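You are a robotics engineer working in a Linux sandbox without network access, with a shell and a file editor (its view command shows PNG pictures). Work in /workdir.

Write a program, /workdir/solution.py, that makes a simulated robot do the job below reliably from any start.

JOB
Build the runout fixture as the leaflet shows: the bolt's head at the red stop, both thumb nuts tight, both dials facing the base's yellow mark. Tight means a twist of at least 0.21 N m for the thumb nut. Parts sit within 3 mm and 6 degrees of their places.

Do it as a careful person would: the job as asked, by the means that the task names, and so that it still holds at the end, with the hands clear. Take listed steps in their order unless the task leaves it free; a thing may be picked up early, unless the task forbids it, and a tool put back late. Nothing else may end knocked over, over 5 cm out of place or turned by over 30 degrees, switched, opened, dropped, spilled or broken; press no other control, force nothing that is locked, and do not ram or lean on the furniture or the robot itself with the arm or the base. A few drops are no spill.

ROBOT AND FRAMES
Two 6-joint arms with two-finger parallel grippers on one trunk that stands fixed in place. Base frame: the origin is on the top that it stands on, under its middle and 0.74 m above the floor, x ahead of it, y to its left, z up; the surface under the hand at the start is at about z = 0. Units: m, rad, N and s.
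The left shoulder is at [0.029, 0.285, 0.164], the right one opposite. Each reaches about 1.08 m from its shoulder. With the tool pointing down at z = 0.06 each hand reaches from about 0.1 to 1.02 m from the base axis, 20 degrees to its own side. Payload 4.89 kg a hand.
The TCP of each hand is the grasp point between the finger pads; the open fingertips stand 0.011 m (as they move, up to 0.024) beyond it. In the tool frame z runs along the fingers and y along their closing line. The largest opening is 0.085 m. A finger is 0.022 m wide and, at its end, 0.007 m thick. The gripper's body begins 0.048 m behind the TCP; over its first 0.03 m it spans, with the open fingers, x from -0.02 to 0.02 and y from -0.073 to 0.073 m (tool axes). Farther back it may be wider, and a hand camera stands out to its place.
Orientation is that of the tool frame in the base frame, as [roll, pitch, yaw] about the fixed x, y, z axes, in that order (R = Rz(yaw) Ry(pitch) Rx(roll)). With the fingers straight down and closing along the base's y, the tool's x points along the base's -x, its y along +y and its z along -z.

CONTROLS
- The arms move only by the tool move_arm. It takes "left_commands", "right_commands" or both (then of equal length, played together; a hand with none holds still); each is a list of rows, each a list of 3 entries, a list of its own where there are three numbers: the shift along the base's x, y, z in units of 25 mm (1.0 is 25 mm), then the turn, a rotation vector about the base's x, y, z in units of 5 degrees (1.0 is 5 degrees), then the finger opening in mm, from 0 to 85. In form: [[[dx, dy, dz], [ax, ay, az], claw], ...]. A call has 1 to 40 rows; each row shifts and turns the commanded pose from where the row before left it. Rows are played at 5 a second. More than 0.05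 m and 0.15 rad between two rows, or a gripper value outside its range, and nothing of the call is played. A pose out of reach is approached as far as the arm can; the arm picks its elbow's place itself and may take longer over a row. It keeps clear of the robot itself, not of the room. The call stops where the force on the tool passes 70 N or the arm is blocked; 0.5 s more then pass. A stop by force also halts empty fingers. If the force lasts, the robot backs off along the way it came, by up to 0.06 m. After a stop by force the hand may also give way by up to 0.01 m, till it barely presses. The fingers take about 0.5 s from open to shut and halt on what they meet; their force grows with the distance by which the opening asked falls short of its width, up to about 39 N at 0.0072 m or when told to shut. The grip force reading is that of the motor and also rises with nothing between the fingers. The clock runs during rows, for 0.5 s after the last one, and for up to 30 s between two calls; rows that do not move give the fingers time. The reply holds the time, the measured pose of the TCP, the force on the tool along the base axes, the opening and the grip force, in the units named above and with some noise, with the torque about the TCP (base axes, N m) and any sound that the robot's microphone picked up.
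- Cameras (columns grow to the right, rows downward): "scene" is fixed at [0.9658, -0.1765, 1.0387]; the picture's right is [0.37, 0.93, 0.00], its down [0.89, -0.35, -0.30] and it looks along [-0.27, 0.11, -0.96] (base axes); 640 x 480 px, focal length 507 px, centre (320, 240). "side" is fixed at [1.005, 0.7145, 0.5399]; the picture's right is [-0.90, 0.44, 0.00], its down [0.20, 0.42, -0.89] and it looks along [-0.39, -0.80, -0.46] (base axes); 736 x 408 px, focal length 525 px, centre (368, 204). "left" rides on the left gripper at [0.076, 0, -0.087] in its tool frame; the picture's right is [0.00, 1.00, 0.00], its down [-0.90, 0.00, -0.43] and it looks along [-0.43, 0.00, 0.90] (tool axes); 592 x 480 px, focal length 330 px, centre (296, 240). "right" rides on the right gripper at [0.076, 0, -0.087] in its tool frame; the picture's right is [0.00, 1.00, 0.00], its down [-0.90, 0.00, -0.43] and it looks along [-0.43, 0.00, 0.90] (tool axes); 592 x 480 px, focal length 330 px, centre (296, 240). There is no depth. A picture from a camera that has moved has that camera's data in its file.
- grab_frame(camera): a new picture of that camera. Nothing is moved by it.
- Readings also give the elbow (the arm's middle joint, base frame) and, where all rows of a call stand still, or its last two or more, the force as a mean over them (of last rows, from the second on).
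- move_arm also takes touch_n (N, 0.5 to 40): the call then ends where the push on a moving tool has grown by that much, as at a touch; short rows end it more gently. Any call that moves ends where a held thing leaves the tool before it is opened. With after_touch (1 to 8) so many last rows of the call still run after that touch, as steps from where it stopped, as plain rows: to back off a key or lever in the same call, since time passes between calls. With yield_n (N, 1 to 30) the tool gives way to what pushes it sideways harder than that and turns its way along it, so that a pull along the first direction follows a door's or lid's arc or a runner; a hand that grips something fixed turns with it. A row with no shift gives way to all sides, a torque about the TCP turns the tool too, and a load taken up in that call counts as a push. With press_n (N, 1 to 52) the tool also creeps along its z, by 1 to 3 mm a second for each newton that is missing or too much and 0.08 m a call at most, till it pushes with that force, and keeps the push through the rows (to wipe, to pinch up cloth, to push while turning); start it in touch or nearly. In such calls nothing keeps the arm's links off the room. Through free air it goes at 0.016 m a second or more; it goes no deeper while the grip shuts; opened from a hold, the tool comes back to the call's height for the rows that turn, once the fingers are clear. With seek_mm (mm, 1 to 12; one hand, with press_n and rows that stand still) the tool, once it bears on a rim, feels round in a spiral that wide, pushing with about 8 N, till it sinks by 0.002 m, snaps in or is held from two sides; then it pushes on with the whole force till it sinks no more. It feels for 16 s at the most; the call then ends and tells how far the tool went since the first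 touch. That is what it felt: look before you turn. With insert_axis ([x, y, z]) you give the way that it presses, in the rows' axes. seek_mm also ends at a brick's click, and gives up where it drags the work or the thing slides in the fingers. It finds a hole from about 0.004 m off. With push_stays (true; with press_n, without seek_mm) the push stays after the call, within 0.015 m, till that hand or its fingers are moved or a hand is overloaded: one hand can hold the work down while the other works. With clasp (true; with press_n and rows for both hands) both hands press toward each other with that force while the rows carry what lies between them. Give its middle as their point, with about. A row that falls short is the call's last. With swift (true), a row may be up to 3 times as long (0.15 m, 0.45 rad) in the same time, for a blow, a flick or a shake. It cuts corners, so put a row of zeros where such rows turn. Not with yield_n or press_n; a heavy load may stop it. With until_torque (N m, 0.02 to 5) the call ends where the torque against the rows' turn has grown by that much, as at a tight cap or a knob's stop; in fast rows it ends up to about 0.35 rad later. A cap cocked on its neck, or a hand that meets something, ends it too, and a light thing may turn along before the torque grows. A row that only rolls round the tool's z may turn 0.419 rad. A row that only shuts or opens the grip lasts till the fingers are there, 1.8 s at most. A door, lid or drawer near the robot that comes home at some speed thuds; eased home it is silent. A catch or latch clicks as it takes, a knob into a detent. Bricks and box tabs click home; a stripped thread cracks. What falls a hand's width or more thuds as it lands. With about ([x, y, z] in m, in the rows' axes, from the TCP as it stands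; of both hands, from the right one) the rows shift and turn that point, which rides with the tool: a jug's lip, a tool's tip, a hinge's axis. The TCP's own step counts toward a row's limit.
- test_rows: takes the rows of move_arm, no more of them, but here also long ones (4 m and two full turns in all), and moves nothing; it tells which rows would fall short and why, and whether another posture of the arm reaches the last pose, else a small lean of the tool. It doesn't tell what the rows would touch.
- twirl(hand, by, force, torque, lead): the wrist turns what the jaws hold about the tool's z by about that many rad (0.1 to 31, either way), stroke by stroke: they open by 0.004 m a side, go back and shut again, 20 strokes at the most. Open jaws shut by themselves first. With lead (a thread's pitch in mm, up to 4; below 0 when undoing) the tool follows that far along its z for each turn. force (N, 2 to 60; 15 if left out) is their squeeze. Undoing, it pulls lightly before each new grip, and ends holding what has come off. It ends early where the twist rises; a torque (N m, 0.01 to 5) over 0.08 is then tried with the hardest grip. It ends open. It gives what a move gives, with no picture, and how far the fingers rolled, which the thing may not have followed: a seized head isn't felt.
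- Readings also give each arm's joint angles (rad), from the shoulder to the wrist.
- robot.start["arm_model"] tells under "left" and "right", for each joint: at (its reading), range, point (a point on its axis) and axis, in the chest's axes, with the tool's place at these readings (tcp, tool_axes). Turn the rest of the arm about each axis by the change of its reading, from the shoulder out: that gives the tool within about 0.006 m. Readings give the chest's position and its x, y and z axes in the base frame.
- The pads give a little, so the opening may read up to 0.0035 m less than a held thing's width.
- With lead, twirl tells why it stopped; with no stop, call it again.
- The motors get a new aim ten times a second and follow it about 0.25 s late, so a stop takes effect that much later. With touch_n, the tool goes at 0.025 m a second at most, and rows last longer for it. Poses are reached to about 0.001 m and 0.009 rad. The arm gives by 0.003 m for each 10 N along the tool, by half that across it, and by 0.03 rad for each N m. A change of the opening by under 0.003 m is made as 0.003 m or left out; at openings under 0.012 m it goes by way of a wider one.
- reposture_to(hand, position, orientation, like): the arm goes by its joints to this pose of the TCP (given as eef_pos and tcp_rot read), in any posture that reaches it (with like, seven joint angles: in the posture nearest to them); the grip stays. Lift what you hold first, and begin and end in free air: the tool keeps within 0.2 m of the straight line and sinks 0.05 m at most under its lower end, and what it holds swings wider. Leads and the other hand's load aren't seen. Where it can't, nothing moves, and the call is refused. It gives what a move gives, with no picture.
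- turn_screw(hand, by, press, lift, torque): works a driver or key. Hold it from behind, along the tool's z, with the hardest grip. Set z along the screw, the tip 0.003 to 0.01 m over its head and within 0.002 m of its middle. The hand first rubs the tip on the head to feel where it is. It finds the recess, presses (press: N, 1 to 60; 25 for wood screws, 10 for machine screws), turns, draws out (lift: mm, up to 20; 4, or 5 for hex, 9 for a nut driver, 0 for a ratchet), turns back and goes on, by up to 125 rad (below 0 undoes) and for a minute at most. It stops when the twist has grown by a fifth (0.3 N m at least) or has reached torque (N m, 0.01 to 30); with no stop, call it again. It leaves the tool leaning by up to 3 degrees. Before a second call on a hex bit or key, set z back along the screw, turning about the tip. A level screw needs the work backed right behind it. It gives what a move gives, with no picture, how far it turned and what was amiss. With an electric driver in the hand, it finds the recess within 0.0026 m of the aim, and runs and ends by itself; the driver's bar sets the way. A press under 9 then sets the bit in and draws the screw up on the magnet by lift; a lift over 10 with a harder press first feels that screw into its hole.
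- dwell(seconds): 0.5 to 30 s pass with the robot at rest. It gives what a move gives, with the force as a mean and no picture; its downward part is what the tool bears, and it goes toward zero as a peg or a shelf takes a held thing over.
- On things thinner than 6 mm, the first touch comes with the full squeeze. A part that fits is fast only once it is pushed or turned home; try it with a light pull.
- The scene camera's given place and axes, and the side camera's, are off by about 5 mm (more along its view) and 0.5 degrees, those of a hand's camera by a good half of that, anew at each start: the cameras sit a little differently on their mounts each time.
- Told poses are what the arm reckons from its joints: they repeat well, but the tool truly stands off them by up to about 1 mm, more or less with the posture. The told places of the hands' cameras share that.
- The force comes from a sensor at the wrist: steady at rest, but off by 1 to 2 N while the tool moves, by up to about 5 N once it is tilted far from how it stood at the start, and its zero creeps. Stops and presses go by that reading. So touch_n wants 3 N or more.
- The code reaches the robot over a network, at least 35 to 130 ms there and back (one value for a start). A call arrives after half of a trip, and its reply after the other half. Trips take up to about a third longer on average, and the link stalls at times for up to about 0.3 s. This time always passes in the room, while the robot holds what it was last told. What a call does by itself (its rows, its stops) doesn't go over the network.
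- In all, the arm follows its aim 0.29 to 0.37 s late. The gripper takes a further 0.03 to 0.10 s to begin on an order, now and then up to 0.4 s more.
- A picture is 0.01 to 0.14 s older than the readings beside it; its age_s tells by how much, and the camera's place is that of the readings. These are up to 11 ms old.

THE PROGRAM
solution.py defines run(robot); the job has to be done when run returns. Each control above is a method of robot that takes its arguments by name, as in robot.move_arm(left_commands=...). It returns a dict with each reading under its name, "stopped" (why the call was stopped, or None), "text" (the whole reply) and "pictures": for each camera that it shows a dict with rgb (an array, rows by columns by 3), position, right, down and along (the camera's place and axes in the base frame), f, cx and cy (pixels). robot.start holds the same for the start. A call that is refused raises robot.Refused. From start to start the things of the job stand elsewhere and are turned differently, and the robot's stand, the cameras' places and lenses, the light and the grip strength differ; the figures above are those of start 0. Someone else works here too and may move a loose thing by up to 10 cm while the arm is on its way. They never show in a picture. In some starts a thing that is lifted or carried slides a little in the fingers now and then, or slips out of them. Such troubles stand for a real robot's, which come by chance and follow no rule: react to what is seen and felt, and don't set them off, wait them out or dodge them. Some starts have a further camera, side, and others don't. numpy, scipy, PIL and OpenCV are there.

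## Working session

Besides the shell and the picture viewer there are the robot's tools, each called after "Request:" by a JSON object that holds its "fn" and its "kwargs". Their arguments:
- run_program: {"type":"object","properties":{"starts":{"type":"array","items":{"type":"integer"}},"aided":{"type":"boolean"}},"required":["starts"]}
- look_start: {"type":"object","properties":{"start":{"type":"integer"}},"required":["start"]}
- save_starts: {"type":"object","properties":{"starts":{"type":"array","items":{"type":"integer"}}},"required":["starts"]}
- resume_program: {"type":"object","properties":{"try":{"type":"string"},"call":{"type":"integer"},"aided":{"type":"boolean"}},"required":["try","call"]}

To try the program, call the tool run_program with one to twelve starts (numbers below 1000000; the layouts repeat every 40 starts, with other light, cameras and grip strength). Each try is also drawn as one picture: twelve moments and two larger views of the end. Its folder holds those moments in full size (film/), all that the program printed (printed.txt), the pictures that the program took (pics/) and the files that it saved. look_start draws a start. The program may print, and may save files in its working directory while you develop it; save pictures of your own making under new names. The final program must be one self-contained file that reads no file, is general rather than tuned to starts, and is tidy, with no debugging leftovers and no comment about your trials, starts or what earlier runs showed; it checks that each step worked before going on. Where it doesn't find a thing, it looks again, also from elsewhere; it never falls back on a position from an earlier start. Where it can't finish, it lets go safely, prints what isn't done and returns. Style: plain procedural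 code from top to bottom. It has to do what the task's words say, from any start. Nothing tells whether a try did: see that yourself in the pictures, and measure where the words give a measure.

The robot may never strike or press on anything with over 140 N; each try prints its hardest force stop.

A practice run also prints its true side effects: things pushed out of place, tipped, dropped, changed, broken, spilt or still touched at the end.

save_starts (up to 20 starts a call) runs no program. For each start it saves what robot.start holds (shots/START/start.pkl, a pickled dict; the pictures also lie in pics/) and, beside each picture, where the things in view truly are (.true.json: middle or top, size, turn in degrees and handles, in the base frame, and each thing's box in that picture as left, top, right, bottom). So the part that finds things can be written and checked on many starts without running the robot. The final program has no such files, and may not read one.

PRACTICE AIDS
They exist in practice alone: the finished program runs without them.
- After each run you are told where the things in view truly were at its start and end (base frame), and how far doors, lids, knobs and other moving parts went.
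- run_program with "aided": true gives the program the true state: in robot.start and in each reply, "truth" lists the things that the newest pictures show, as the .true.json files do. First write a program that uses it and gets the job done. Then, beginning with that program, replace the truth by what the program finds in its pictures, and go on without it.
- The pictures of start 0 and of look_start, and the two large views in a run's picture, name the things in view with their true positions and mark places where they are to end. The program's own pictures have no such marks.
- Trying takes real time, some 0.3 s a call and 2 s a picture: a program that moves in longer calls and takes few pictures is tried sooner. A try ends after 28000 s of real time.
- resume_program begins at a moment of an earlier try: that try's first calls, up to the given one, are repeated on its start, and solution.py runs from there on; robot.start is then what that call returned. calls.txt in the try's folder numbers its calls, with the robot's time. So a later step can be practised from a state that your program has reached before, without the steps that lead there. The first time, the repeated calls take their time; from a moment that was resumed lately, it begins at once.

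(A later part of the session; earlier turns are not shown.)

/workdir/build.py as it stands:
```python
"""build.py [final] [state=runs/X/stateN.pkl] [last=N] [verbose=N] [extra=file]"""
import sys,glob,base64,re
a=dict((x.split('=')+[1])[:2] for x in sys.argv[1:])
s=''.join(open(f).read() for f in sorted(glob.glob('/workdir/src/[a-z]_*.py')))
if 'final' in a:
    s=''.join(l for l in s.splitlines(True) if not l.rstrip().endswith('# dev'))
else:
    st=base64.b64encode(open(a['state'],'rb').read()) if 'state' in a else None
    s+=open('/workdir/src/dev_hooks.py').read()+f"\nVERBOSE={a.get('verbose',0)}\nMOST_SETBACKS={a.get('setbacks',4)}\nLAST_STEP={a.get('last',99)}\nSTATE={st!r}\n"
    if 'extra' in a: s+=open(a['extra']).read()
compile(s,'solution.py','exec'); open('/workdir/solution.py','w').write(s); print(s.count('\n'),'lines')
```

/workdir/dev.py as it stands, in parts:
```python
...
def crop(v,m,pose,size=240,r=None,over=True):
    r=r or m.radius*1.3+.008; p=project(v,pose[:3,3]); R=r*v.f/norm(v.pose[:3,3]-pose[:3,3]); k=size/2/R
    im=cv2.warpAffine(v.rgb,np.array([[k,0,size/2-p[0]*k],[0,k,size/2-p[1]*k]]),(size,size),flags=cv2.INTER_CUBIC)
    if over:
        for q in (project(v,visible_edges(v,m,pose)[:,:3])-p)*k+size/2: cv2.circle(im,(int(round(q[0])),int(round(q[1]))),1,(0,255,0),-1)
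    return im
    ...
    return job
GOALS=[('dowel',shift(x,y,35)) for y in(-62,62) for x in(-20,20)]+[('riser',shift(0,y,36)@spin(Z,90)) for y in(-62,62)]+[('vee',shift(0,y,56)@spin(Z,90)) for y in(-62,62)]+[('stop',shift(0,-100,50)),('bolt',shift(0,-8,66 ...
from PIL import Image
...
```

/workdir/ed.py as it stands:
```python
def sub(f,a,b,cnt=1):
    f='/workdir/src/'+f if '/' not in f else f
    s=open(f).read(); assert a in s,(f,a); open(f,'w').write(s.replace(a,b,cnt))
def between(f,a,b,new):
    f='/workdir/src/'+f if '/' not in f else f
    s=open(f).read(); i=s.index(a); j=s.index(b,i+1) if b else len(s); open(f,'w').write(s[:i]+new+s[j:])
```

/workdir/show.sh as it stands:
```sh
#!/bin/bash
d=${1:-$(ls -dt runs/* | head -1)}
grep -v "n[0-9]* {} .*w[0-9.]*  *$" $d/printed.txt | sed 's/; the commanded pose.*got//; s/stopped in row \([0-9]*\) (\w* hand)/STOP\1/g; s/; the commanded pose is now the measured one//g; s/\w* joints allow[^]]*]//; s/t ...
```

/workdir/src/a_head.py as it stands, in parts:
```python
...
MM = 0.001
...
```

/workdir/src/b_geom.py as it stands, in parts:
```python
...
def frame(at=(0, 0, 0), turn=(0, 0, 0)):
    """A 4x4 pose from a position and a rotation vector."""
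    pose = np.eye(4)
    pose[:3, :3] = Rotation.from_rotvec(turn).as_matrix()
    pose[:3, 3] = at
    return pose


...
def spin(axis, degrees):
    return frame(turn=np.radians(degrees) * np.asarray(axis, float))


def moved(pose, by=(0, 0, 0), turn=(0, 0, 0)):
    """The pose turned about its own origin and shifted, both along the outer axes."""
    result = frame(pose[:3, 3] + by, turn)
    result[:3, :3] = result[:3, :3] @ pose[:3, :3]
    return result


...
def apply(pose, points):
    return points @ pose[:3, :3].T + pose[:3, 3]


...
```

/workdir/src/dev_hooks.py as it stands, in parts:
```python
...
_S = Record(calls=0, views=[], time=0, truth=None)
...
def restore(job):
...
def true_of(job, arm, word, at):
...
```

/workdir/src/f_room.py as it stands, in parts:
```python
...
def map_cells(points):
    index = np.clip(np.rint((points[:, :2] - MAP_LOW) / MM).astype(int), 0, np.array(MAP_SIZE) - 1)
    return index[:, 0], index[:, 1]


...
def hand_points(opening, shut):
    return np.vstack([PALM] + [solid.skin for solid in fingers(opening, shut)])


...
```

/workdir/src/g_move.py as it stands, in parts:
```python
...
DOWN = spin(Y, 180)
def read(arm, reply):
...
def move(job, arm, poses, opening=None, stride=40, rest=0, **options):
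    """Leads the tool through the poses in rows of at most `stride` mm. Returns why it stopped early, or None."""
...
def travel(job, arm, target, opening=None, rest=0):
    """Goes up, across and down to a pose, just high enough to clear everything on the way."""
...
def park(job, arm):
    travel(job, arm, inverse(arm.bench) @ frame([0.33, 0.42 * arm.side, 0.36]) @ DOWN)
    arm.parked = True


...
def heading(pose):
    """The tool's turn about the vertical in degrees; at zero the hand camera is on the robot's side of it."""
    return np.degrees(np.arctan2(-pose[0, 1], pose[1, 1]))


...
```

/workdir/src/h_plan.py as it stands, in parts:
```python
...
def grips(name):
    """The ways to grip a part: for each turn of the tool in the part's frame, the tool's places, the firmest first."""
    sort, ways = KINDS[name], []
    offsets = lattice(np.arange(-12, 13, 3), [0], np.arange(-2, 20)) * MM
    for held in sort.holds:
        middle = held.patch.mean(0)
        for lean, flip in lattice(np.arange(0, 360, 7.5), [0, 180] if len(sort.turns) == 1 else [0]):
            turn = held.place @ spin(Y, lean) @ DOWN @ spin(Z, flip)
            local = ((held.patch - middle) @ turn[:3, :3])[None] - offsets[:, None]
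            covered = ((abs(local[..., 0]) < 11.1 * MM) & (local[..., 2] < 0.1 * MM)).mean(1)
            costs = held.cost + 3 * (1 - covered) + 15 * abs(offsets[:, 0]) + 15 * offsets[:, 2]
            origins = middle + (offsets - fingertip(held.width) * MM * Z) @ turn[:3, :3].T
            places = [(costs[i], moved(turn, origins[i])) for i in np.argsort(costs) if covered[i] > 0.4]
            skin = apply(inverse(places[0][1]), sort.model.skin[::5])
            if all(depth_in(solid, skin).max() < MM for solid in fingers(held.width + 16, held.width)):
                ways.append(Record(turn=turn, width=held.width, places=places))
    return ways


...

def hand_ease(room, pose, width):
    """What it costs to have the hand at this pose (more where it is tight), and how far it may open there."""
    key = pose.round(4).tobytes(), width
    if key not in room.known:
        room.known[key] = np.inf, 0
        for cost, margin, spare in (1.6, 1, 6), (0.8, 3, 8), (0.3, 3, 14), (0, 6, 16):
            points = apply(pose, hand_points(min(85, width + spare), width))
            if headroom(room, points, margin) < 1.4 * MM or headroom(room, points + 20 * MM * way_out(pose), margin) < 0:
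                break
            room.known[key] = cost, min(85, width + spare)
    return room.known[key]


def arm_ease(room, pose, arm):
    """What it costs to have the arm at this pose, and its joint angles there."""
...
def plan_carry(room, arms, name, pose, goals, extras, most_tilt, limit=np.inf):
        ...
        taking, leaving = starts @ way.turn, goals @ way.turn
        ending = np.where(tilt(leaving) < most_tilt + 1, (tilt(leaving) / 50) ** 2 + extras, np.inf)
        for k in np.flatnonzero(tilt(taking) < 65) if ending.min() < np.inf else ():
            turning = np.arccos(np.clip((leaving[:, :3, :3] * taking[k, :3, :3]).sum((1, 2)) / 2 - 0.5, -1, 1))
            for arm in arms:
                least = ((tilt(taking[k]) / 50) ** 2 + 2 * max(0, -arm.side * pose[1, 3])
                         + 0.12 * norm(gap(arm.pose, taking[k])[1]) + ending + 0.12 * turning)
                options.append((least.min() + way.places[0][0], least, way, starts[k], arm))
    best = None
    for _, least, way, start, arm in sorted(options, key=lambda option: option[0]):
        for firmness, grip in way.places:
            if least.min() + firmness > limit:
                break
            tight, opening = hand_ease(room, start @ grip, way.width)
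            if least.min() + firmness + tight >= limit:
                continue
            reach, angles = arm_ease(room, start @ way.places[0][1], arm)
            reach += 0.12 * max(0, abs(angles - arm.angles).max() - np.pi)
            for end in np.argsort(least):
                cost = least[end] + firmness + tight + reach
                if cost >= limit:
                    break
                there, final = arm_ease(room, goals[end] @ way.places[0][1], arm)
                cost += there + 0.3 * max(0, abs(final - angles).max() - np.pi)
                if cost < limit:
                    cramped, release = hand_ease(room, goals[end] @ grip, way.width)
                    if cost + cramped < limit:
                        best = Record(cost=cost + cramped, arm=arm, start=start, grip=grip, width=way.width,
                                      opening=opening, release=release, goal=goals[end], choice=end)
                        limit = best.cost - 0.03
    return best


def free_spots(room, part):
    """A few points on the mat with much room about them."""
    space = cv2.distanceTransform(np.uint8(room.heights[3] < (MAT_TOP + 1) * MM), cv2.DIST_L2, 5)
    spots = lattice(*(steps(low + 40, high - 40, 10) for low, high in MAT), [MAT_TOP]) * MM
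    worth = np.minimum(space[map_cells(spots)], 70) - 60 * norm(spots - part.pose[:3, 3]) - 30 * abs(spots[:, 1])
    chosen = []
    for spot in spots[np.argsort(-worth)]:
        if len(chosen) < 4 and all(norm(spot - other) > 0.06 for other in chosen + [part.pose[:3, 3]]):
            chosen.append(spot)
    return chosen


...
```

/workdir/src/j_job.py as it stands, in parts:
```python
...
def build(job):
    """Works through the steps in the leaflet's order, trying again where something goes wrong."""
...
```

```bash
cd /workdir; ./show.sh "" 700 | grep -v "^left_\|^right_\|^chest\|^time"
```

```text
 #469 t705 located washer at[100.7 264.8 20. ] d[0.3 0.2 0. ] r[-0. -0. 7.5] s0.53
plan washer left True 0.4 0.0 0.0 26 40 42
 #471 t708 glance washer at[101.3 262.8 23.2] d[ 0.6 -2.1 3.2] r[ 0.4 0.2 -0.2] s0.52
 #472 t710 l n7 {'touch_n': 4} at[100.3 264.9 35.7] err[-0.4 0.1 -0.6] F[0. 0. 0.] T[-1. -2. 1.] g0.0 w40.8 
 #477 t718 slide 0.56 washer at[-0.9 0. 16.7] d[-0.7 0. 0.9] r[ 0. -1.1 0. ] s0.57
 #478 t720 l n7 {'touch_n': 4} at[ 1. -130.5 135.7] err[ 1. -0.3 5.4] F[0.2 0. 2. ] T[-8. 2. 3.] g36.8 w26.7 STOP7: touch 
 #478 t720 lowered washer at[ 1. -130.5 135.7] d[ 1. -0.3 2.4] r[-0.1 -0.1 0.4] s12.50
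 #479 t722 l n8 {'press_n': 16, 'yield_n': 1.5} at[ 1.1 -130.6 135.6] err[ 0.1 -0.1 -0.1] F[ 0.1 -1.3 14.8] T[-4. -9. 8.] g36.8 w26.7 
 #479 t722 pressed washer at[ 1.1 -130.6 135.6] d[ 1.1 -0.4 2.3] r[ 0.1 0.1 -0.1] s0.00
 #482 t726 glance washer at[ 0.6 -131.2 116. ] d[ 0.6 -1.2 2. ] r[ 3.8 -3.2 -2. ] s0.49
CHECKPOINT call 482 done 14 t726 cpu3
 #488 t734 located washer at[169.7 265.1 20. ] d[0.4 0.4 0. ] r[-0. -0. -7.7] s0.52
plan washer left True 0.4 0.0 0.0 26 40 42
 #490 t736 glance washer at[170.3 263.7 21.8] d[ 0.6 -1.4 1.8] r[1. 1.2 2. ] s0.50
 #491 t738 l n7 {'touch_n': 4} at[169.7 265. 35.8] err[-0. -0.1 -0.5] F[0.1 0.8 1. ] T[-13. 2. 1.] g0.1 w41.7 
 #496 t745 slide 0.57 washer at[-0.2 0. 15.8] d[-0.1 0. 0.1] r[0. 0.1 0. ] s0.57
 #497 t747 l n7 {'touch_n': 4} at[ 0.2 130.3 135.6] err[0.2 0.4 5.4] F[ 0.3 -0.5 1. ] T[8. 1. 1.] g36.4 w27.6 STOP7: touch 
 #497 t747 lowered washer at[ 0.2 130.3 135.6] d[0.2 0.4 2.4] r[ 0.1 0.2 -0.1] s12.50
 #498 t750 l n8 {'press_n': 16, 'yield_n': 1.5} at[ 0.4 130.4 135.5] err[ 0.2 0.1 -0.1] F[-1.1 0.8 15.7] T[-1. 11. -1.] g36.5 w27.6 
 #498 t750 pressed washer at[ 0.4 130.4 135.5] d[0.4 0.5 2.3] r[-0. 0.1 -0.1] s0.00
 #501 t753 glance washer at[ 1.4 129. 117. ] d[ 1.4 -1. 3. ] r[ 1. 0.1 -3.5] s0.48
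CHECKPOINT call 501 done 15 t753 cpu5
 #507 t762 located nut at[ 28.6 389.7 8. ] d[ 0.3 -0.3 -0. ] r[ 0. -0. -1.] s0.60
plan nut left True 1.1 0.0 0.0 28 44 44
 #509 t766 glance nut at[ 28.5 387.6 10.3] d[-0.1 -2.1 2.3] r[ 1.1 -0.1 4. ] s0.54
 #510 t768 l n4 {'touch_n': 6} at[ 28.9 390.5 28.5] err[0.3 0.8 0.1] F[0.1 0.4 1.5] T[-5. 1. 2.] g0.1 w45.3 
 #515 t776 slide 0.56 nut at[ 0.5 0. 20.7] d[-0.3 0. 0.3] r[ 0. -0.2 0. ] s0.57
 #516 t778 l n7 {'touch_n': 4} at[ 0. -129.8 153.1] err[ 0.2 -0.5 11.7] F[0. 0.1 1.5] T[-7. 11. 1.] g36.5 w27.6 STOP6: touch 
 #516 t778 lowered nut at[ 0. -129.8 153.1] d[ 0.2 -0.5 8.7] r[ 0.1 0.1 -0.2] s12.00
[ 0.6 -130.4 147.8] time: 843.8
fingers rolled: 20.769
strokes: 7 {'stopped': None, 'time': 843.8, 'fingers rolled': 20.769, 'strokes': 7}
[ 0.8 -130.2 143.3] time: 904.9
fingers rolled: 15.708
strokes: 6 {'stopped': None, 'time': 904.9, 'fingers rolled': 15.708, 'strokes': 6}
[ 0.4 -129.7 143.6] time: 927.5
fingers rolled: 1.082
strokes: 3
stopped: the twist at the wrist rose to the torque asked for {'stopped': 'the twist at the wrist rose to the torque asked for', 'time': 927.5, 'fingers rolled': 1.082, 'strokes': 3}
 #522 t930 glance nut at[ 0.4 -126.6 127.2] d[0. 2.3 4. ] r[ 3.3 1.2 -1.4] s0.43
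CHECKPOINT call 522 done 16 t930 cpu9
 #528 t940 located nut at[165.6 378.4 8. ] d[ 0.6 0.6 -0. ] r[ 0. -0. 0.8] s0.49
plan nut left True 3.4 0.0 0.0 28 44 44
 #530 t943 glance nut at[165.4 378.8 10. ] d[-0.2 0.4 2. ] r[-1.8 1. 0.5] s0.47
 #531 t945 l n4 {'touch_n': 6} at[165.4 377.9 28.4] err[-0.2 -0.5 -0. ] F[-0.4 0. 0.5] T[-1. -6. 1.] g0.1 w45.3 
 #536 t952 slide 0.44 nut at[ 0.2 0. 21. ] d[-0.5 0. 0.6] r[ 0. -0.6 0. ] s0.45
 #537 t954 l n7 {'touch_n': 4} at[ -0.5 129.3 153.6] err[-0.5 -0. 12.2] F[-0.5 0.6 1.9] T[ -8. -12. 4.] g36.4 w28.8 STOP6: touch 
 #537 t954 lowered nut at[ -0.5 129.3 153.6] d[-0.5 -0. 9.2] r[-0.1 -0.2 0. ] s12.00
[ 0.7 129.4 148.6] time: 1015.6
fingers rolled: 16.93
strokes: 6 {'stopped': None, 'time': 1015.6, 'fingers rolled': 16.93, 'strokes': 6}
[ -1. 130.9 145. ] time: 1077.6
fingers rolled: 15.708
strokes: 6 {'stopped': None, 'time': 1077.6, 'fingers rolled': 15.708, 'strokes': 6}
[ 0.3 129.1 144. ] time: 1113.5
fingers rolled: 5.114
strokes: 4
stopped: the twist at the wrist rose to the torque asked for {'stopped': 'the twist at the wrist rose to the torque asked for', 'time': 1113.5, 'fingers rolled': 5.114, 'strokes': 4}
 #543 t1116 glance nut at[ -1.9 131.2 127. ] d[-1.7 1.6 3.4] r[-2.6 1.7 -2.2] s0.49
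CHECKPOINT call 543 done 17 t1116 cpu13
END call 546 t1122 cpu13
```

```bash
cd /workdir
cat > x1.py <<'E'

def _run(robot):
    job = Record(robot=robot,shaken=False); restore(job); arm=job.arms[1]
    g=frame([0,-.13,.1445])@spin(Z,-60)@DOWN
    travel(job,arm,moved(g,.03*Z),44); move(job,arm,[g],stride=5,touch_n=5); move(job,arm,[],0,rest=3)
    t0=arm.torque[2]; h0=heading(arm.pose)
    for i in range(16):
        r=job.robot.move_arm(left_commands=[[[0,0,0],[0,0,-0.4],0]]+[[[0,0,0],[0,0,0],0]]*2); read(arm,r)
        print(i,round(heading(arm.pose)-h0,1),round(arm.torque[2]-t0,2),arm.force,true_of(job,arm,'nut',g[:3,3]),r.get('sound'),[k for k in r if 'sound' in k or 'heard' in k])
    arm.aim=arm.told
    move(job,arm,[],44,rest=2); move(job,arm,[moved(g,.04*Z)])
    _S.views=[]
    build(job)
    for arm in job.arms: park(job,arm)
E
python build.py state=runs/016_start49/state543.pkl extra=x1.py
```

```text
1524 lines
```

Request:
{"fn": "resume_program", "kwargs": {"try": "016_start49", "call": 543, "aided": true}}

```text
start 49: the program ran to its end; ended at 1232 s after 80 calls; force stops 0; side effects: none; picture: runs/017_start49/film.png
truly, at the start (base frame, m): dowel pin middle [0.662, -0.148, 0.017], turned 17.0 degrees; dowel pin middle [0.304, -0.21, 0.017], turned 164.0 degrees; dowel pin middle [0.503, -0.065, 0.027], turned 158.0 degrees; dowel pin middle [0.42, -0.095, 0.027], turned 90.0 degrees; riser block middle [0.49, -0.313, 0.006], turned -129.0 degrees; vee block middle [0.639, -0.04, 0.024], turned -58.0 degrees; riser block middle [0.47, -0.166, 0.016], turned 31.0 degrees; vee block middle [0.575, -0.197, 0.024], turned -159.0 degrees; end stop middle [0.39, -0.162, 0.042], turned 90.0 degrees; long test bolt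 middle [0.6, 0.1, 0.026], turned 180.0 degrees; gauge bridge middle [0.53, 0.1, 0.024], turned 90.0 degrees; square column middle [0.595, 0.297, 0.065], turned 90.0 degrees; thick washer middle [0.595, 0.365, 0.02], turned 90.0 degrees; square column middle [0.525, 0.297, 0.065], turned 90.0 degrees; thick washer middle [0.526, 0.365, 0.02], turned 100.0 degrees; dial gauge middle [0.481, 0.379, 0.02], turned 130.0 degrees
truly, at the end (base frame, m): riser block middle [0.425, 0.163, 0.036], turned -90.0 degrees; vee block middle [0.425, 0.038, 0.056], turned -90.0 degrees; riser block middle [0.425, 0.038, 0.036], turned 90.0 degrees; vee block middle [0.425, 0.163, 0.056], turned -90.0 degrees; end stop middle [0.425, 0.0, 0.05], turned 29.0 degrees; long test bolt middle [0.425, 0.095, 0.067], turned 180.0 degrees; gauge bridge middle [0.425, 0.1, 0.106], turned 90.0 degrees; square column middle [0.425, 0.23, 0.073], turned 88.0 degrees; thick washer middle [0.425, 0.23, 0.114], turned 81.0 degrees; square column middle [0.425, -0.03, 0.073], turned 178.0 degrees; thick washer middle [0.425, -0.031, 0.114], turned 101.0 degrees; dial gauge middle [0.425, 0.067, 0.127], turned 90.0 degrees; dial gauge middle [0.425, 0.133, 0.127], turned 90.0 degrees; thumb nut middle [0.425, 0.23, 0.124], turned -95.0 degrees; thumb nut middle [0.425, -0.03, 0.124], turned -91.0 degrees; blue t-shirt middle [0.288, -0.372, 0.044], its own corners (two of the hem, then the upper outer ends) [[0.28, -0.278, 0.003], [0.306, -0.382, 0.002], [0.159, -0.291, 0.012], [0.347, -0.303, 0.001]], the middle of its top edge [0.256, -0.482, 0.005], 12% lying open
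44 [0.3 0.3 0.6] (array([425., -30., 124.]), 0, -91.0, [0.116, 0.132]) None []
  #586 t1157 located dial at[-15.8 225.1  81.5] d[-1.2 -0.2 -0.8] r[0.1 0.2 0.2] s0.43
plan dial left True 0.2 0.0 0.0 54 70 70
  #588 t1160 glance dial at[-16.1 223.9  79.7] d[-0.2 -1.2 -1.8] r[ 0.7 -1.  -0.1] s0.45
  #589 t1163 l n10 {'touch_n': 6} at[-16.4 225.2  99.5] err[-0.6  0.1 -0.4] F[-0.6  0.2  1.2] T[ -5. -10.   2.] g0.0 w69.9  
  #594 t1171 slide 0.58 dial at[-0.2  0.  18.4] d[-0.   0.   0.1] r[ 0.   0.1 -0. ] s0.58
  #595 t1174 l n13 {'touch_n': 4} at[  0.5 -32.7 179.1] err[ 0.4  0.3 20.2] F[-0.1 -0.1 -0.3] T[ 0. -2.  2.] g36.8 w53.7 stopped in row 10 (left hand): the force on the tool changed by as much as was asked; the commanded pose now lies on the row's line, as far along as the tool got 
  #595 t1174 lowered dial at[  0.5 -32.7 179.1] d[ 0.4  0.3 17.2] r[ 0.1  0.2 -0.2] s36.00
  #596 t1176 l n8 {'press_n': 16, 'yield_n': 1.5, 'insert_axis': [0, 0, -1]} at[  0.7 -33.3 162. ] err[  0.2  -0.6 -17.1] F[-0.6 -0.3 15. ] T[-11.  -2.   3.] g36.1 w53.7  
  #596 t1176 pressed dial at[  0.7 -33.3 162. ] d[ 0.6 -0.3  0.1] r[-0.6 -0.3 -0.2] s0.00
  #599 t1180 glance dial at[ -2.6 -33.7 138. ] d[-3.3 -0.2 -5.7] r[-0.4 -1.6  0. ] s0.52
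CHECKPOINT call 599 done 18 t1180 cpu6
  #606 t1198 located dial at[-15.9 315.2  80.4] d[-1.6  0.4 -0.5] r[ 0.7 -0.  -0.1] s0.47
plan dial left True 0.6 1.0 0.0 19 35 35
  #608 t1200 glance dial at[-15.7 316.2  78.5] d[ 0.2  1.1 -2. ] r[ 0.2 -0.3  0.2] s0.55
  #609 t1203 l n10 {'touch_n': 6} at[-14.1 314.4 101.3] err[ 1.6 -0.5  0.5] F[0.  0.7 0.9] T[-11.  -2.   3.] g0.0 w34.8  
  #615 t1216 slide 0.49 dial at[-0.5 -0.  21.3] d[-0.3  0.   0.4] r[-0.   0.4 -0. ] s0.49
  #616 t1219 l n13 {'touch_n': 4} at[ -0.2  31.5 178.7] err[-0.2 -1.6 17.3] F[ 0.3 -3.4 -2.6] T[-23.  -6.   1.] g37.0 w18.9 stopped in row 10 (left hand): the force on the tool changed by as much as was asked; the commanded pose now lies on the row's line, as far along as the tool got 
  #616 t1219 lowered dial at[ -0.2  31.5 178.7] d[-0.2 -1.6 14.3] r[-0.5  0.1  0.1] s36.00
  #617 t1221 l n8 {'press_n': 16, 'yield_n': 1.5, 'insert_axis': [0, 0, -1]} at[  0.   31.  163.1] err[  0.2  -0.5 -15.6] F[-0.1 -0.5 15.2] T[-28.   4.   3.] g36.5 w18.9  
  #617 t1221 pressed dial at[  0.   31.  163.1] d[ 0.  -2.1 -1.3] r[-0.   0.2  0.1] s0.00
  #620 t1225 glance dial at[  0.5  31.  142.1] d[ 0.5  0.2 -0. ] r[-0.3 -1.   0.9] s0.47
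CHECKPOINT call 620 done 19 t1225 cpu8
END call 623 t1232 cpu8
```

```bash
cd /workdir; ./show.sh "" 300 | head -40
```

```text
 #545 t1121 l n7 {'touch_n': 5} at[ 0.3 -129.8 144.9] err[0.3 0.2 0.4] F[-0.7 0.4 1.3] T[ -6. -12. 3.] g0.1 w45.3 
0 -1.3 0.4 [-0.4 -0.2 3.3] (array([425., -30., 124.]), 0, -90.0, [0.116, 0.132]) None []
1 -3.2 0.38 [-1.1 0. 2.9] (array([425., -30., 124.]), 0, -90.0, [0.116, 0.132]) None []
2 -5.0 0.35 [-0.1 0. 0.7] (array([425., -30., 124.]), 0, -90.0, [0.116, 0.132]) None []
3 -7.2 0.32 [-0.3 0. 0.8] (array([425., -30., 124.]), 0, -90.0, [0.116, 0.132]) None []
4 -9.3 0.29 [-0.3 0.1 0.8] (array([425., -30., 124.]), 0, -90.0, [0.116, 0.132]) None []
5 -11.6 0.27 [-0.5 0.8 0.5] (array([425., -30., 124.]), 0, -91.0, [0.116, 0.132]) None []
6 -13.5 0.22 [-0.3 0.4 1. ] (array([425., -30., 124.]), 0, -91.0, [0.116, 0.132]) None []
7 -15.5 0.19 [-0.2 0.1 1.5] (array([425., -30., 124.]), 0, -91.0, [0.116, 0.132]) None []
8 -17.5 0.15 [0.2 0.3 0.9] (array([425., -30., 124.]), 0, -91.0, [0.116, 0.132]) None []
9 -19.7 0.13 [0.2 1.1 0.7] (array([425., -30., 124.]), 0, -91.0, [0.116, 0.132]) None []
10 -21.7 0.07 [-0.3 0.4 0.1] (array([425., -30., 124.]), 0, -91.0, [0.116, 0.132]) None []
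11 -23.7 0.03 [0.1 0.5 0.8] (array([425., -30., 124.]), 0, -91.0, [0.116, 0.132]) None []
12 -26.0 -0.07 [-0.1 0.3 0. ] (array([425., -30., 124.]), 0, -91.0, [0.116, 0.132]) None []
13 -28.0 -0.07 [0.2 0.4 1.4] (array([425., -30., 124.]), 0, -91.0, [0.116, 0.132]) None []
14 -29.6 0.24 [-0.3 0. 0.9] (array([425., -30., 124.]), 0, -91.0, [0.116, 0.132]) None []
15 -30.9 0.44 [0.3 0.3 0.6] (array([425., -30., 124.]), 0, -91.0, [0.116, 0.132]) None []
 #586 t1157 located dial at[-15.8 225.1 81.5] d[-1.2 -0.2 -0.8] r[0.1 0.2 0.2] s0.43
plan dial left True 0.2 0.0 0.0 54 70 70
 #588 t1160 glance dial at[-16.1 223.9 79.7] d[-0.2 -1.2 -1.8] r[ 0.7 -1. -0.1] s0.45
 #589 t1163 l n10 {'touch_n': 6} at[-16.4 225.2 99.5] err[-0.6 0.1 -0.4] F[-0.6 0.2 1.2] T[ -5. -10. 2.] g0.0 w69.9 
 #594 t1171 slide 0.58 dial at[-0.2 0. 18.4] d[-0. 0. 0.1] r[ 0. 0.1 -0. ] s0.58
 #595 t1174 l n13 {'touch_n': 4} at[ 0.5 -32.7 179.1] err[ 0.4 0.3 20.2] F[-0.1 -0.1 -0.3] T[ 0. -2. 2.] g36.8 w53.7 STOP10: touch 
 #595 t1174 lowered dial at[ 0.5 -32.7 179.1] d[ 0.4 0.3 17.2] r[ 0.1 0.2 -0.2] s36.00
 #596 t1176 l n8 {'press_n': 16, 'yield_n': 1.5} at[ 0.7 -33.3 162. ] err[ 0.2 -0.6 -17.1] F[-0.6 -0.3 15. ] T[-11. -2. 3.] g36.1 w53.7 
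 #596 t1176 pressed dial at[ 0.7 -33.3 162. ] d[ 0.6 -0.3 0.1] r[-0.6 -0.3 -0.2] s0.00
 #599 t1180 glance dial at[ -2.6 -33.7 138. ] d[-3.3 -0.2 -5.7] r[-0.4 -1.6 0. ] s0.52
CHECKPOINT call 599 done 18 t1180 cpu6
 #606 t1198 located dial at[-15.9 315.2 80.4] d[-1.6 0.4 -0.5] r[ 0.7 -0. -0.1] s0.47
plan dial left True 0.6 1.0 0.0 19 35 35
 #608 t1200 glance dial at[-15.7 316.2 78.5] d[ 0.2 1.1 -2. ] r[ 0.2 -0.3 0.2] s0.55
 #609 t1203 l n10 {'touch_n': 6} at[-14.1 314.4 101.3] err[ 1.6 -0.5 0.5] F[0. 0.7 0.9] T[-11. -2. 3.] g0.0 w34.8 
 #615 t1216 slide 0.49 dial at[-0.5 -0. 21.3] d[-0.3 0. 0.4] r[-0. 0.4 -0. ] s0.49
 #616 t1219 l n13 {'touch_n': 4} at[ -0.2 31.5 178.7] err[-0.2 -1.6 17.3] F[ 0.3 -3.4 -2.6] T[-23. -6. 1.] g37.0 w18.9 STOP10: touch 
 #616 t1219 lowered dial at[ -0.2 31.5 178.7] d[-0.2 -1.6 14.3] r[-0.5 0.1 0.1] s36.00
 #617 t1221 l n8 {'press_n': 16, 'yield_n': 1.5} at[ 0. 31. 163.1] err[ 0.2 -0.5 -15.6] F[-0.1 -0.5 15.2] T[-28. 4. 3.] g36.5 w18.9 
 #617 t1221 pressed dial at[ 0. 31. 163.1] d[ 0. -2.1 -1.3] r[-0. 0.2 0.1] s0.00
 #620 t1225 glance dial at[ 0.5 31. 142.1] d[ 0.5 0.2 -0. ] r[-0.3 -1. 0.9] s0.47
CHECKPOINT call 620 done 19 t1225 cpu8
END call 623 t1232 cpu8
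```

```bash
cd /workdir; ls runs/017_start49/film | head -20; python - <<'E'
from PIL import Image
im=Image.open('/workdir/runs/017_start49/film.png'); print(im.size); im.crop((0,600,1280,1000)).save('/workdir/tmp/a.png')
E
```

```text
00_697s.png
01_734s.png
02_776s.png
03_844s.png
04_905s.png
05_954s.png
06_954s.png
07_1016s.png
08_1078s.png
09_1135s.png
10_1196s.png
11_1232s.png
(1280, 1000)
```

View /workdir/tmp/a.png

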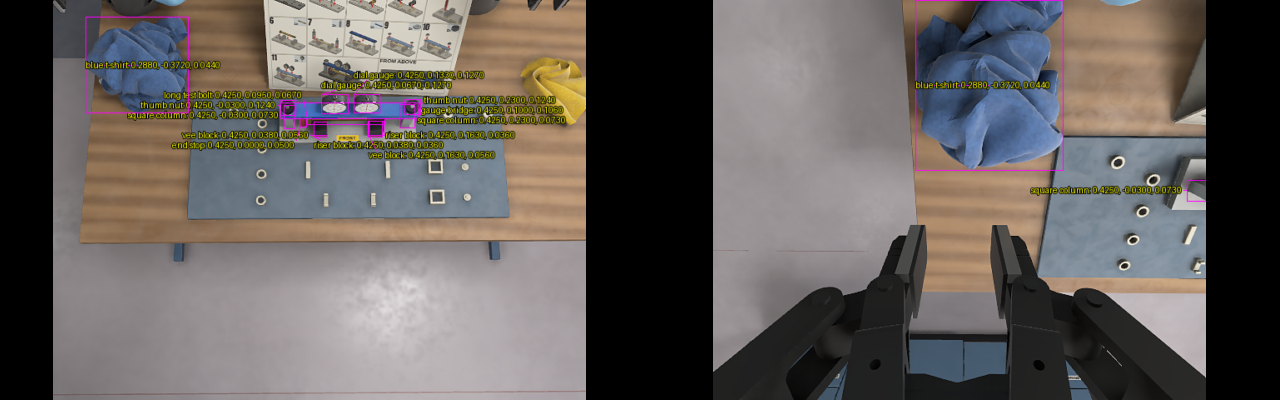

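```bash
cd /workdir
sed -i "s/shift(0,y,115)/shift(0,y,117.5)/; s/shift(0,0,104)/shift(0,0,106)/; s/shift(0,y,122)/shift(0,y,124)/; s/shift(0,y,141.5)/shift(0,y,143.5)/" dev.py
python -m cProfile -s tottime t16.py 51 | head -30
```

```text
51 49 post l c2.9 t45/47 w54/70/70 2s | POST l c5.9 t6/15 w54/68/70 41s [163. 318.  20.] | post l c3.1 t45/45 w54/70/70 1s
         24128087 function calls (24113005 primitive calls) in 49.363 seconds

   Ordered by: internal time

   ncalls  tottime  percall  cumtime  percall filename:lineno(function)
   207832   10.689    0.000   18.844    0.000 <string>:662(map_cells)
   315135    6.875    0.000    7.063    0.000 _methods.py:98(_clip)
   180168    6.664    0.000    6.664    0.000 <string>:59(apply)
   207017    4.512    0.000   23.626    0.000 <string>:684(headroom)
  2347838    2.546    0.000    2.546    0.000 {method 'reduce' of 'numpy.ufunc' objects}
       55    2.133    0.039   47.334    0.861 <string>:1011(plan_carry)
   390885    1.700    0.000    2.261    0.000 <string>:30(frame)
   876515    1.645    0.000   33.651    0.000 <string>:987(hand_ease)
   989819    1.377    0.000    1.377    0.000 {method 'round' of 'numpy.ndarray' objects}
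      110    0.973    0.009    0.973    0.009 {dilate}
   328151    0.846    0.000    0.846    0.000 {method 'astype' of 'numpy.ndarray' objects}
    22302    0.616    0.000    1.817    0.000 <string>:715(joint_frames)
  1966968    0.492    0.000    2.966    0.000 {method 'min' of 'numpy.ndarray' objects}
   231154    0.487    0.000    1.795    0.000 <string>:47(moved)
   439822    0.464    0.000    0.643    0.000 _twodim_base_impl.py:176(eye)
    31387    0.431    0.000    1.569    0.000 <string>:54(gap)
    31394    0.366    0.000    0.735    0.000 numeric.py:2373(isclose)
       10    0.366    0.037    2.858    0.286 <string>:958(grips)
     1882    0.343    0.000    4.557    0.002 <string>:730(solve)
  1966968    0.293    0.000    2.473    0.000 _methods.py:45(_amin)
   315135    0.222    0.000    7.533    0.000 fromnumeric.py:2241(clip)
    30983    0.219    0.000    0.303    0.000 _index_tricks_impl.py:344(__getitem__)
    79978    0.209    0.000    0.340    0.000 _linalg.py:2623(norm)
     1307    0.186    0.000    0.438    0.000 <string>:752(arm_clearance)
```

```bash
cd /workdir; python - <<'E'
from ed import *
sub('h_plan.py','''                ways.append(Record(turn=turn, width=held.width, places=places))''','''                ways.append(Record(turn=turn, width=held.width, places=places, origins=np.array([p[:3, 3] for _, p in places])))''')
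sub('h_plan.py','def hand_ease(','''def maybe_free(room, pose, way):
    """A rough test of all the places of one way to grip a part at this pose: where might the hand have room?"""
    key = pose.round(4).tobytes(), id(way)
    if key not in room.known:
        points = hand_points(min(85, way.width + 6), way.width)[::13] @ (pose @ way.turn)[:3, :3].T
        cloud = (apply(pose, way.origins)[:, None] + points).reshape(-1, 3)
        room.known[key] = (cloud[:, 2] > room.heights[1][map_cells(cloud)] + MM).reshape(len(way.origins), -1).all(1)
    return room.known[key]


def hand_ease(''')
between('h_plan.py','    best = None\n','def free_spots','''    best = None
    for lowest, least, way, start, arm in sorted(options, key=lambda option: option[0]):
        for k in np.flatnonzero(maybe_free(room, start, way)) if lowest < limit else ():
            firmness, grip = way.places[k]
            reach, angles = arm_ease(room, start @ way.places[0][1], arm)
            spent = firmness + reach + 0.12 * max(0, abs(angles - arm.angles).max() - np.pi)
            for end in np.argsort(least):
                if least[end] + spent >= limit:
                    break
                if maybe_free(room, goals[end], way)[k]:
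                    there, final = arm_ease(room, goals[end] @ way.places[0][1], arm)
                    cost = least[end] + spent + there + 0.3 * max(0, abs(final - angles).max() - np.pi)
                    tight, opening = hand_ease(room, start @ grip, way.width) if cost < limit else (np.inf, 0)
                    cramped, release = hand_ease(room, goals[end] @ grip, way.width) if cost + tight < limit else (np.inf, 0)
                    if cost + tight + cramped < limit:
                        best = Record(cost=cost + tight + cramped, arm=arm, start=start, grip=grip, width=way.width,
                                      opening=opening, release=release, goal=goals[end], choice=end)
                        limit = best.cost - 0.03
    return best


''')
sub('h_plan.py','np.arange(-12, 13, 3), [0], np.arange(-2, 20))','np.arange(-12, 13, 3), [0], np.r_[-2:6, 6:20:2])')
E
(python t16.py 1 3 40 42 44 45 > tmp/o1.txt &  python t16.py 46 47 48 49 51 54 > tmp/o2.txt; wait); cat tmp/o1.txt tmp/o2.txt
```

```text
1 9 post l c2.0 t24/49 w54/70/70 3s | post l c3.7 t52/40 w54/70/70 1s | DOWEL r c6.0 t30/60 w12/28/28 1s [ 163. -278.   27.]
3 9 post l c4.0 t60/30 w54/68/70 2s | post l c3.1 t45/45 w54/70/70 1s | NUT l c8.7 t15/0 w28/44/44 1s [134. 318.  24.] | NUT l c5.1 t30/60 w28/44/44 1s [ 65. 318.  18.]
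40 7 post l c2.9 t38/54 w54/70/70 1s | post l c3.6 t54/54 w54/68/70 1s | DOWEL r c5.9 t38/53 w12/28/28 1s [ 124. -308.   27.] | VEE r c5.7 t45/45 w64/80/80 0s [ 173. -318.   24.]
42 7 post l c3.2 t38/54 w54/68/70 1s | post l c3.9 t43/56 w54/70/70 1s | DOWEL r c5.8 t37/53 w12/28/28 1s [ 173. -278.   27.] | VEE r c5.3 t38/52 w64/80/80 0s [ 163. -278.   24.]
44 10 post l c2.8 t29/52 w54/68/70 4s | post l c3.0 t27/54 w54/70/70 1s
45 6 post l c3.8 t60/33 w54/68/70 1s | post r c5.3 t45/60 w54/68/68 1s | nut l c1.7 t0/0 w28/44/44 1s
46 15 post l c3.6 t37/58 w54/68/70 2s | POST l c3.9 t9/15 w54/70/70 7s [134. 318.  20.] | post l c2.7 t30/60 w54/70/70 0s | nut l c1.7 t49/0 w28/44/44 0s
47 28 POST l c3.5 t0/0 w54/70/70 10s [ 75. 318.  20.] | post l c2.6 t45/45 w54/70/70 0s | POST l c5.6 t0/0 w54/62/70 11s [173. 129.  20.] | post l c2.9 t30/60 w54/70/70 1s | VEE r c3.3 t3/23 w64/80/80 0s [  36. -308.   24.]
48 12 POST l c3.8 t13/8 w54/70/70 8s [134. 318.  20.] | post l c2.7 t45/45 w54/70/70 0s | post l c2.6 t45/45 w54/70/70 0s | VEE r c5.5 t30/60 w64/80/80 0s [  65. -318.   24.]
49 5 post l c3.3 t45/47 w54/68/70 2s | post l c4.1 t37/58 w54/70/70 1s
51 16 post l c2.9 t45/47 w54/70/70 1s | POST l c6.1 t6/15 w54/70/70 12s [163. 318.  20.] | post l c3.1 t45/45 w54/70/70 1s
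54 4 post l c2.0 t39/41 w54/70/70 2s | post l c2.7 t45/45 w54/70/70 0s
```

```bash
cd /workdir && ls && wc -l src/*.py && cat build.py
```

```text
build.py
data
dev.py
dev1.py
dev1b.py
ed.py
pics
runs
shots
show.sh
solution.py
src
start0
t1.py
t10.py
t11.py
t12.py
t13.py
t14.py
t15.py
t16.py
t17.py
t18.py
t2.py
t3.py
t4.py
t5.py
t6.py
t7.py
t8.py
t9.py
tmp
tools.py
x1.py
   27 src/a_head.py
  146 src/b_geom.py
   97 src/c_parts.py
  205 src/d_see.py
   35 src/dev_collect.py
   95 src/dev_hooks.py
  180 src/e_find.py
  107 src/f_room.py
  190 src/g_move.py
  144 src/h_plan.py
  172 src/i_carry.py
  148 src/j_job.py
 1546 total
"""build.py [final] [state=runs/X/stateN.pkl] [last=N] [verbose=N] [extra=file]"""
import sys,glob,base64,re
a=dict((x.split('=')+[1])[:2] for x in sys.argv[1:])
s=''.join(open(f).read() for f in sorted(glob.glob('/workdir/src/[a-z]_*.py')))
if 'final' in a:
    s=''.join(l for l in s.splitlines(True) if not l.rstrip().endswith('# dev'))
else:
    st=base64.b64encode(open(a['state'],'rb').read()) if 'state' in a else None
    s+=open('/workdir/src/dev_hooks.py').read()+f"\nVERBOSE={a.get('verbose',0)}\nMOST_SETBACKS={a.get('setbacks',4)}\nLAST_STEP={a.get('last',99)}\nSTATE={st!r}\n"
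    if 'extra' in a: s+=open(a['extra']).read()
compile(s,'solution.py','exec'); open('/workdir/solution.py','w').write(s); print(s.count('\n'),'lines')
```

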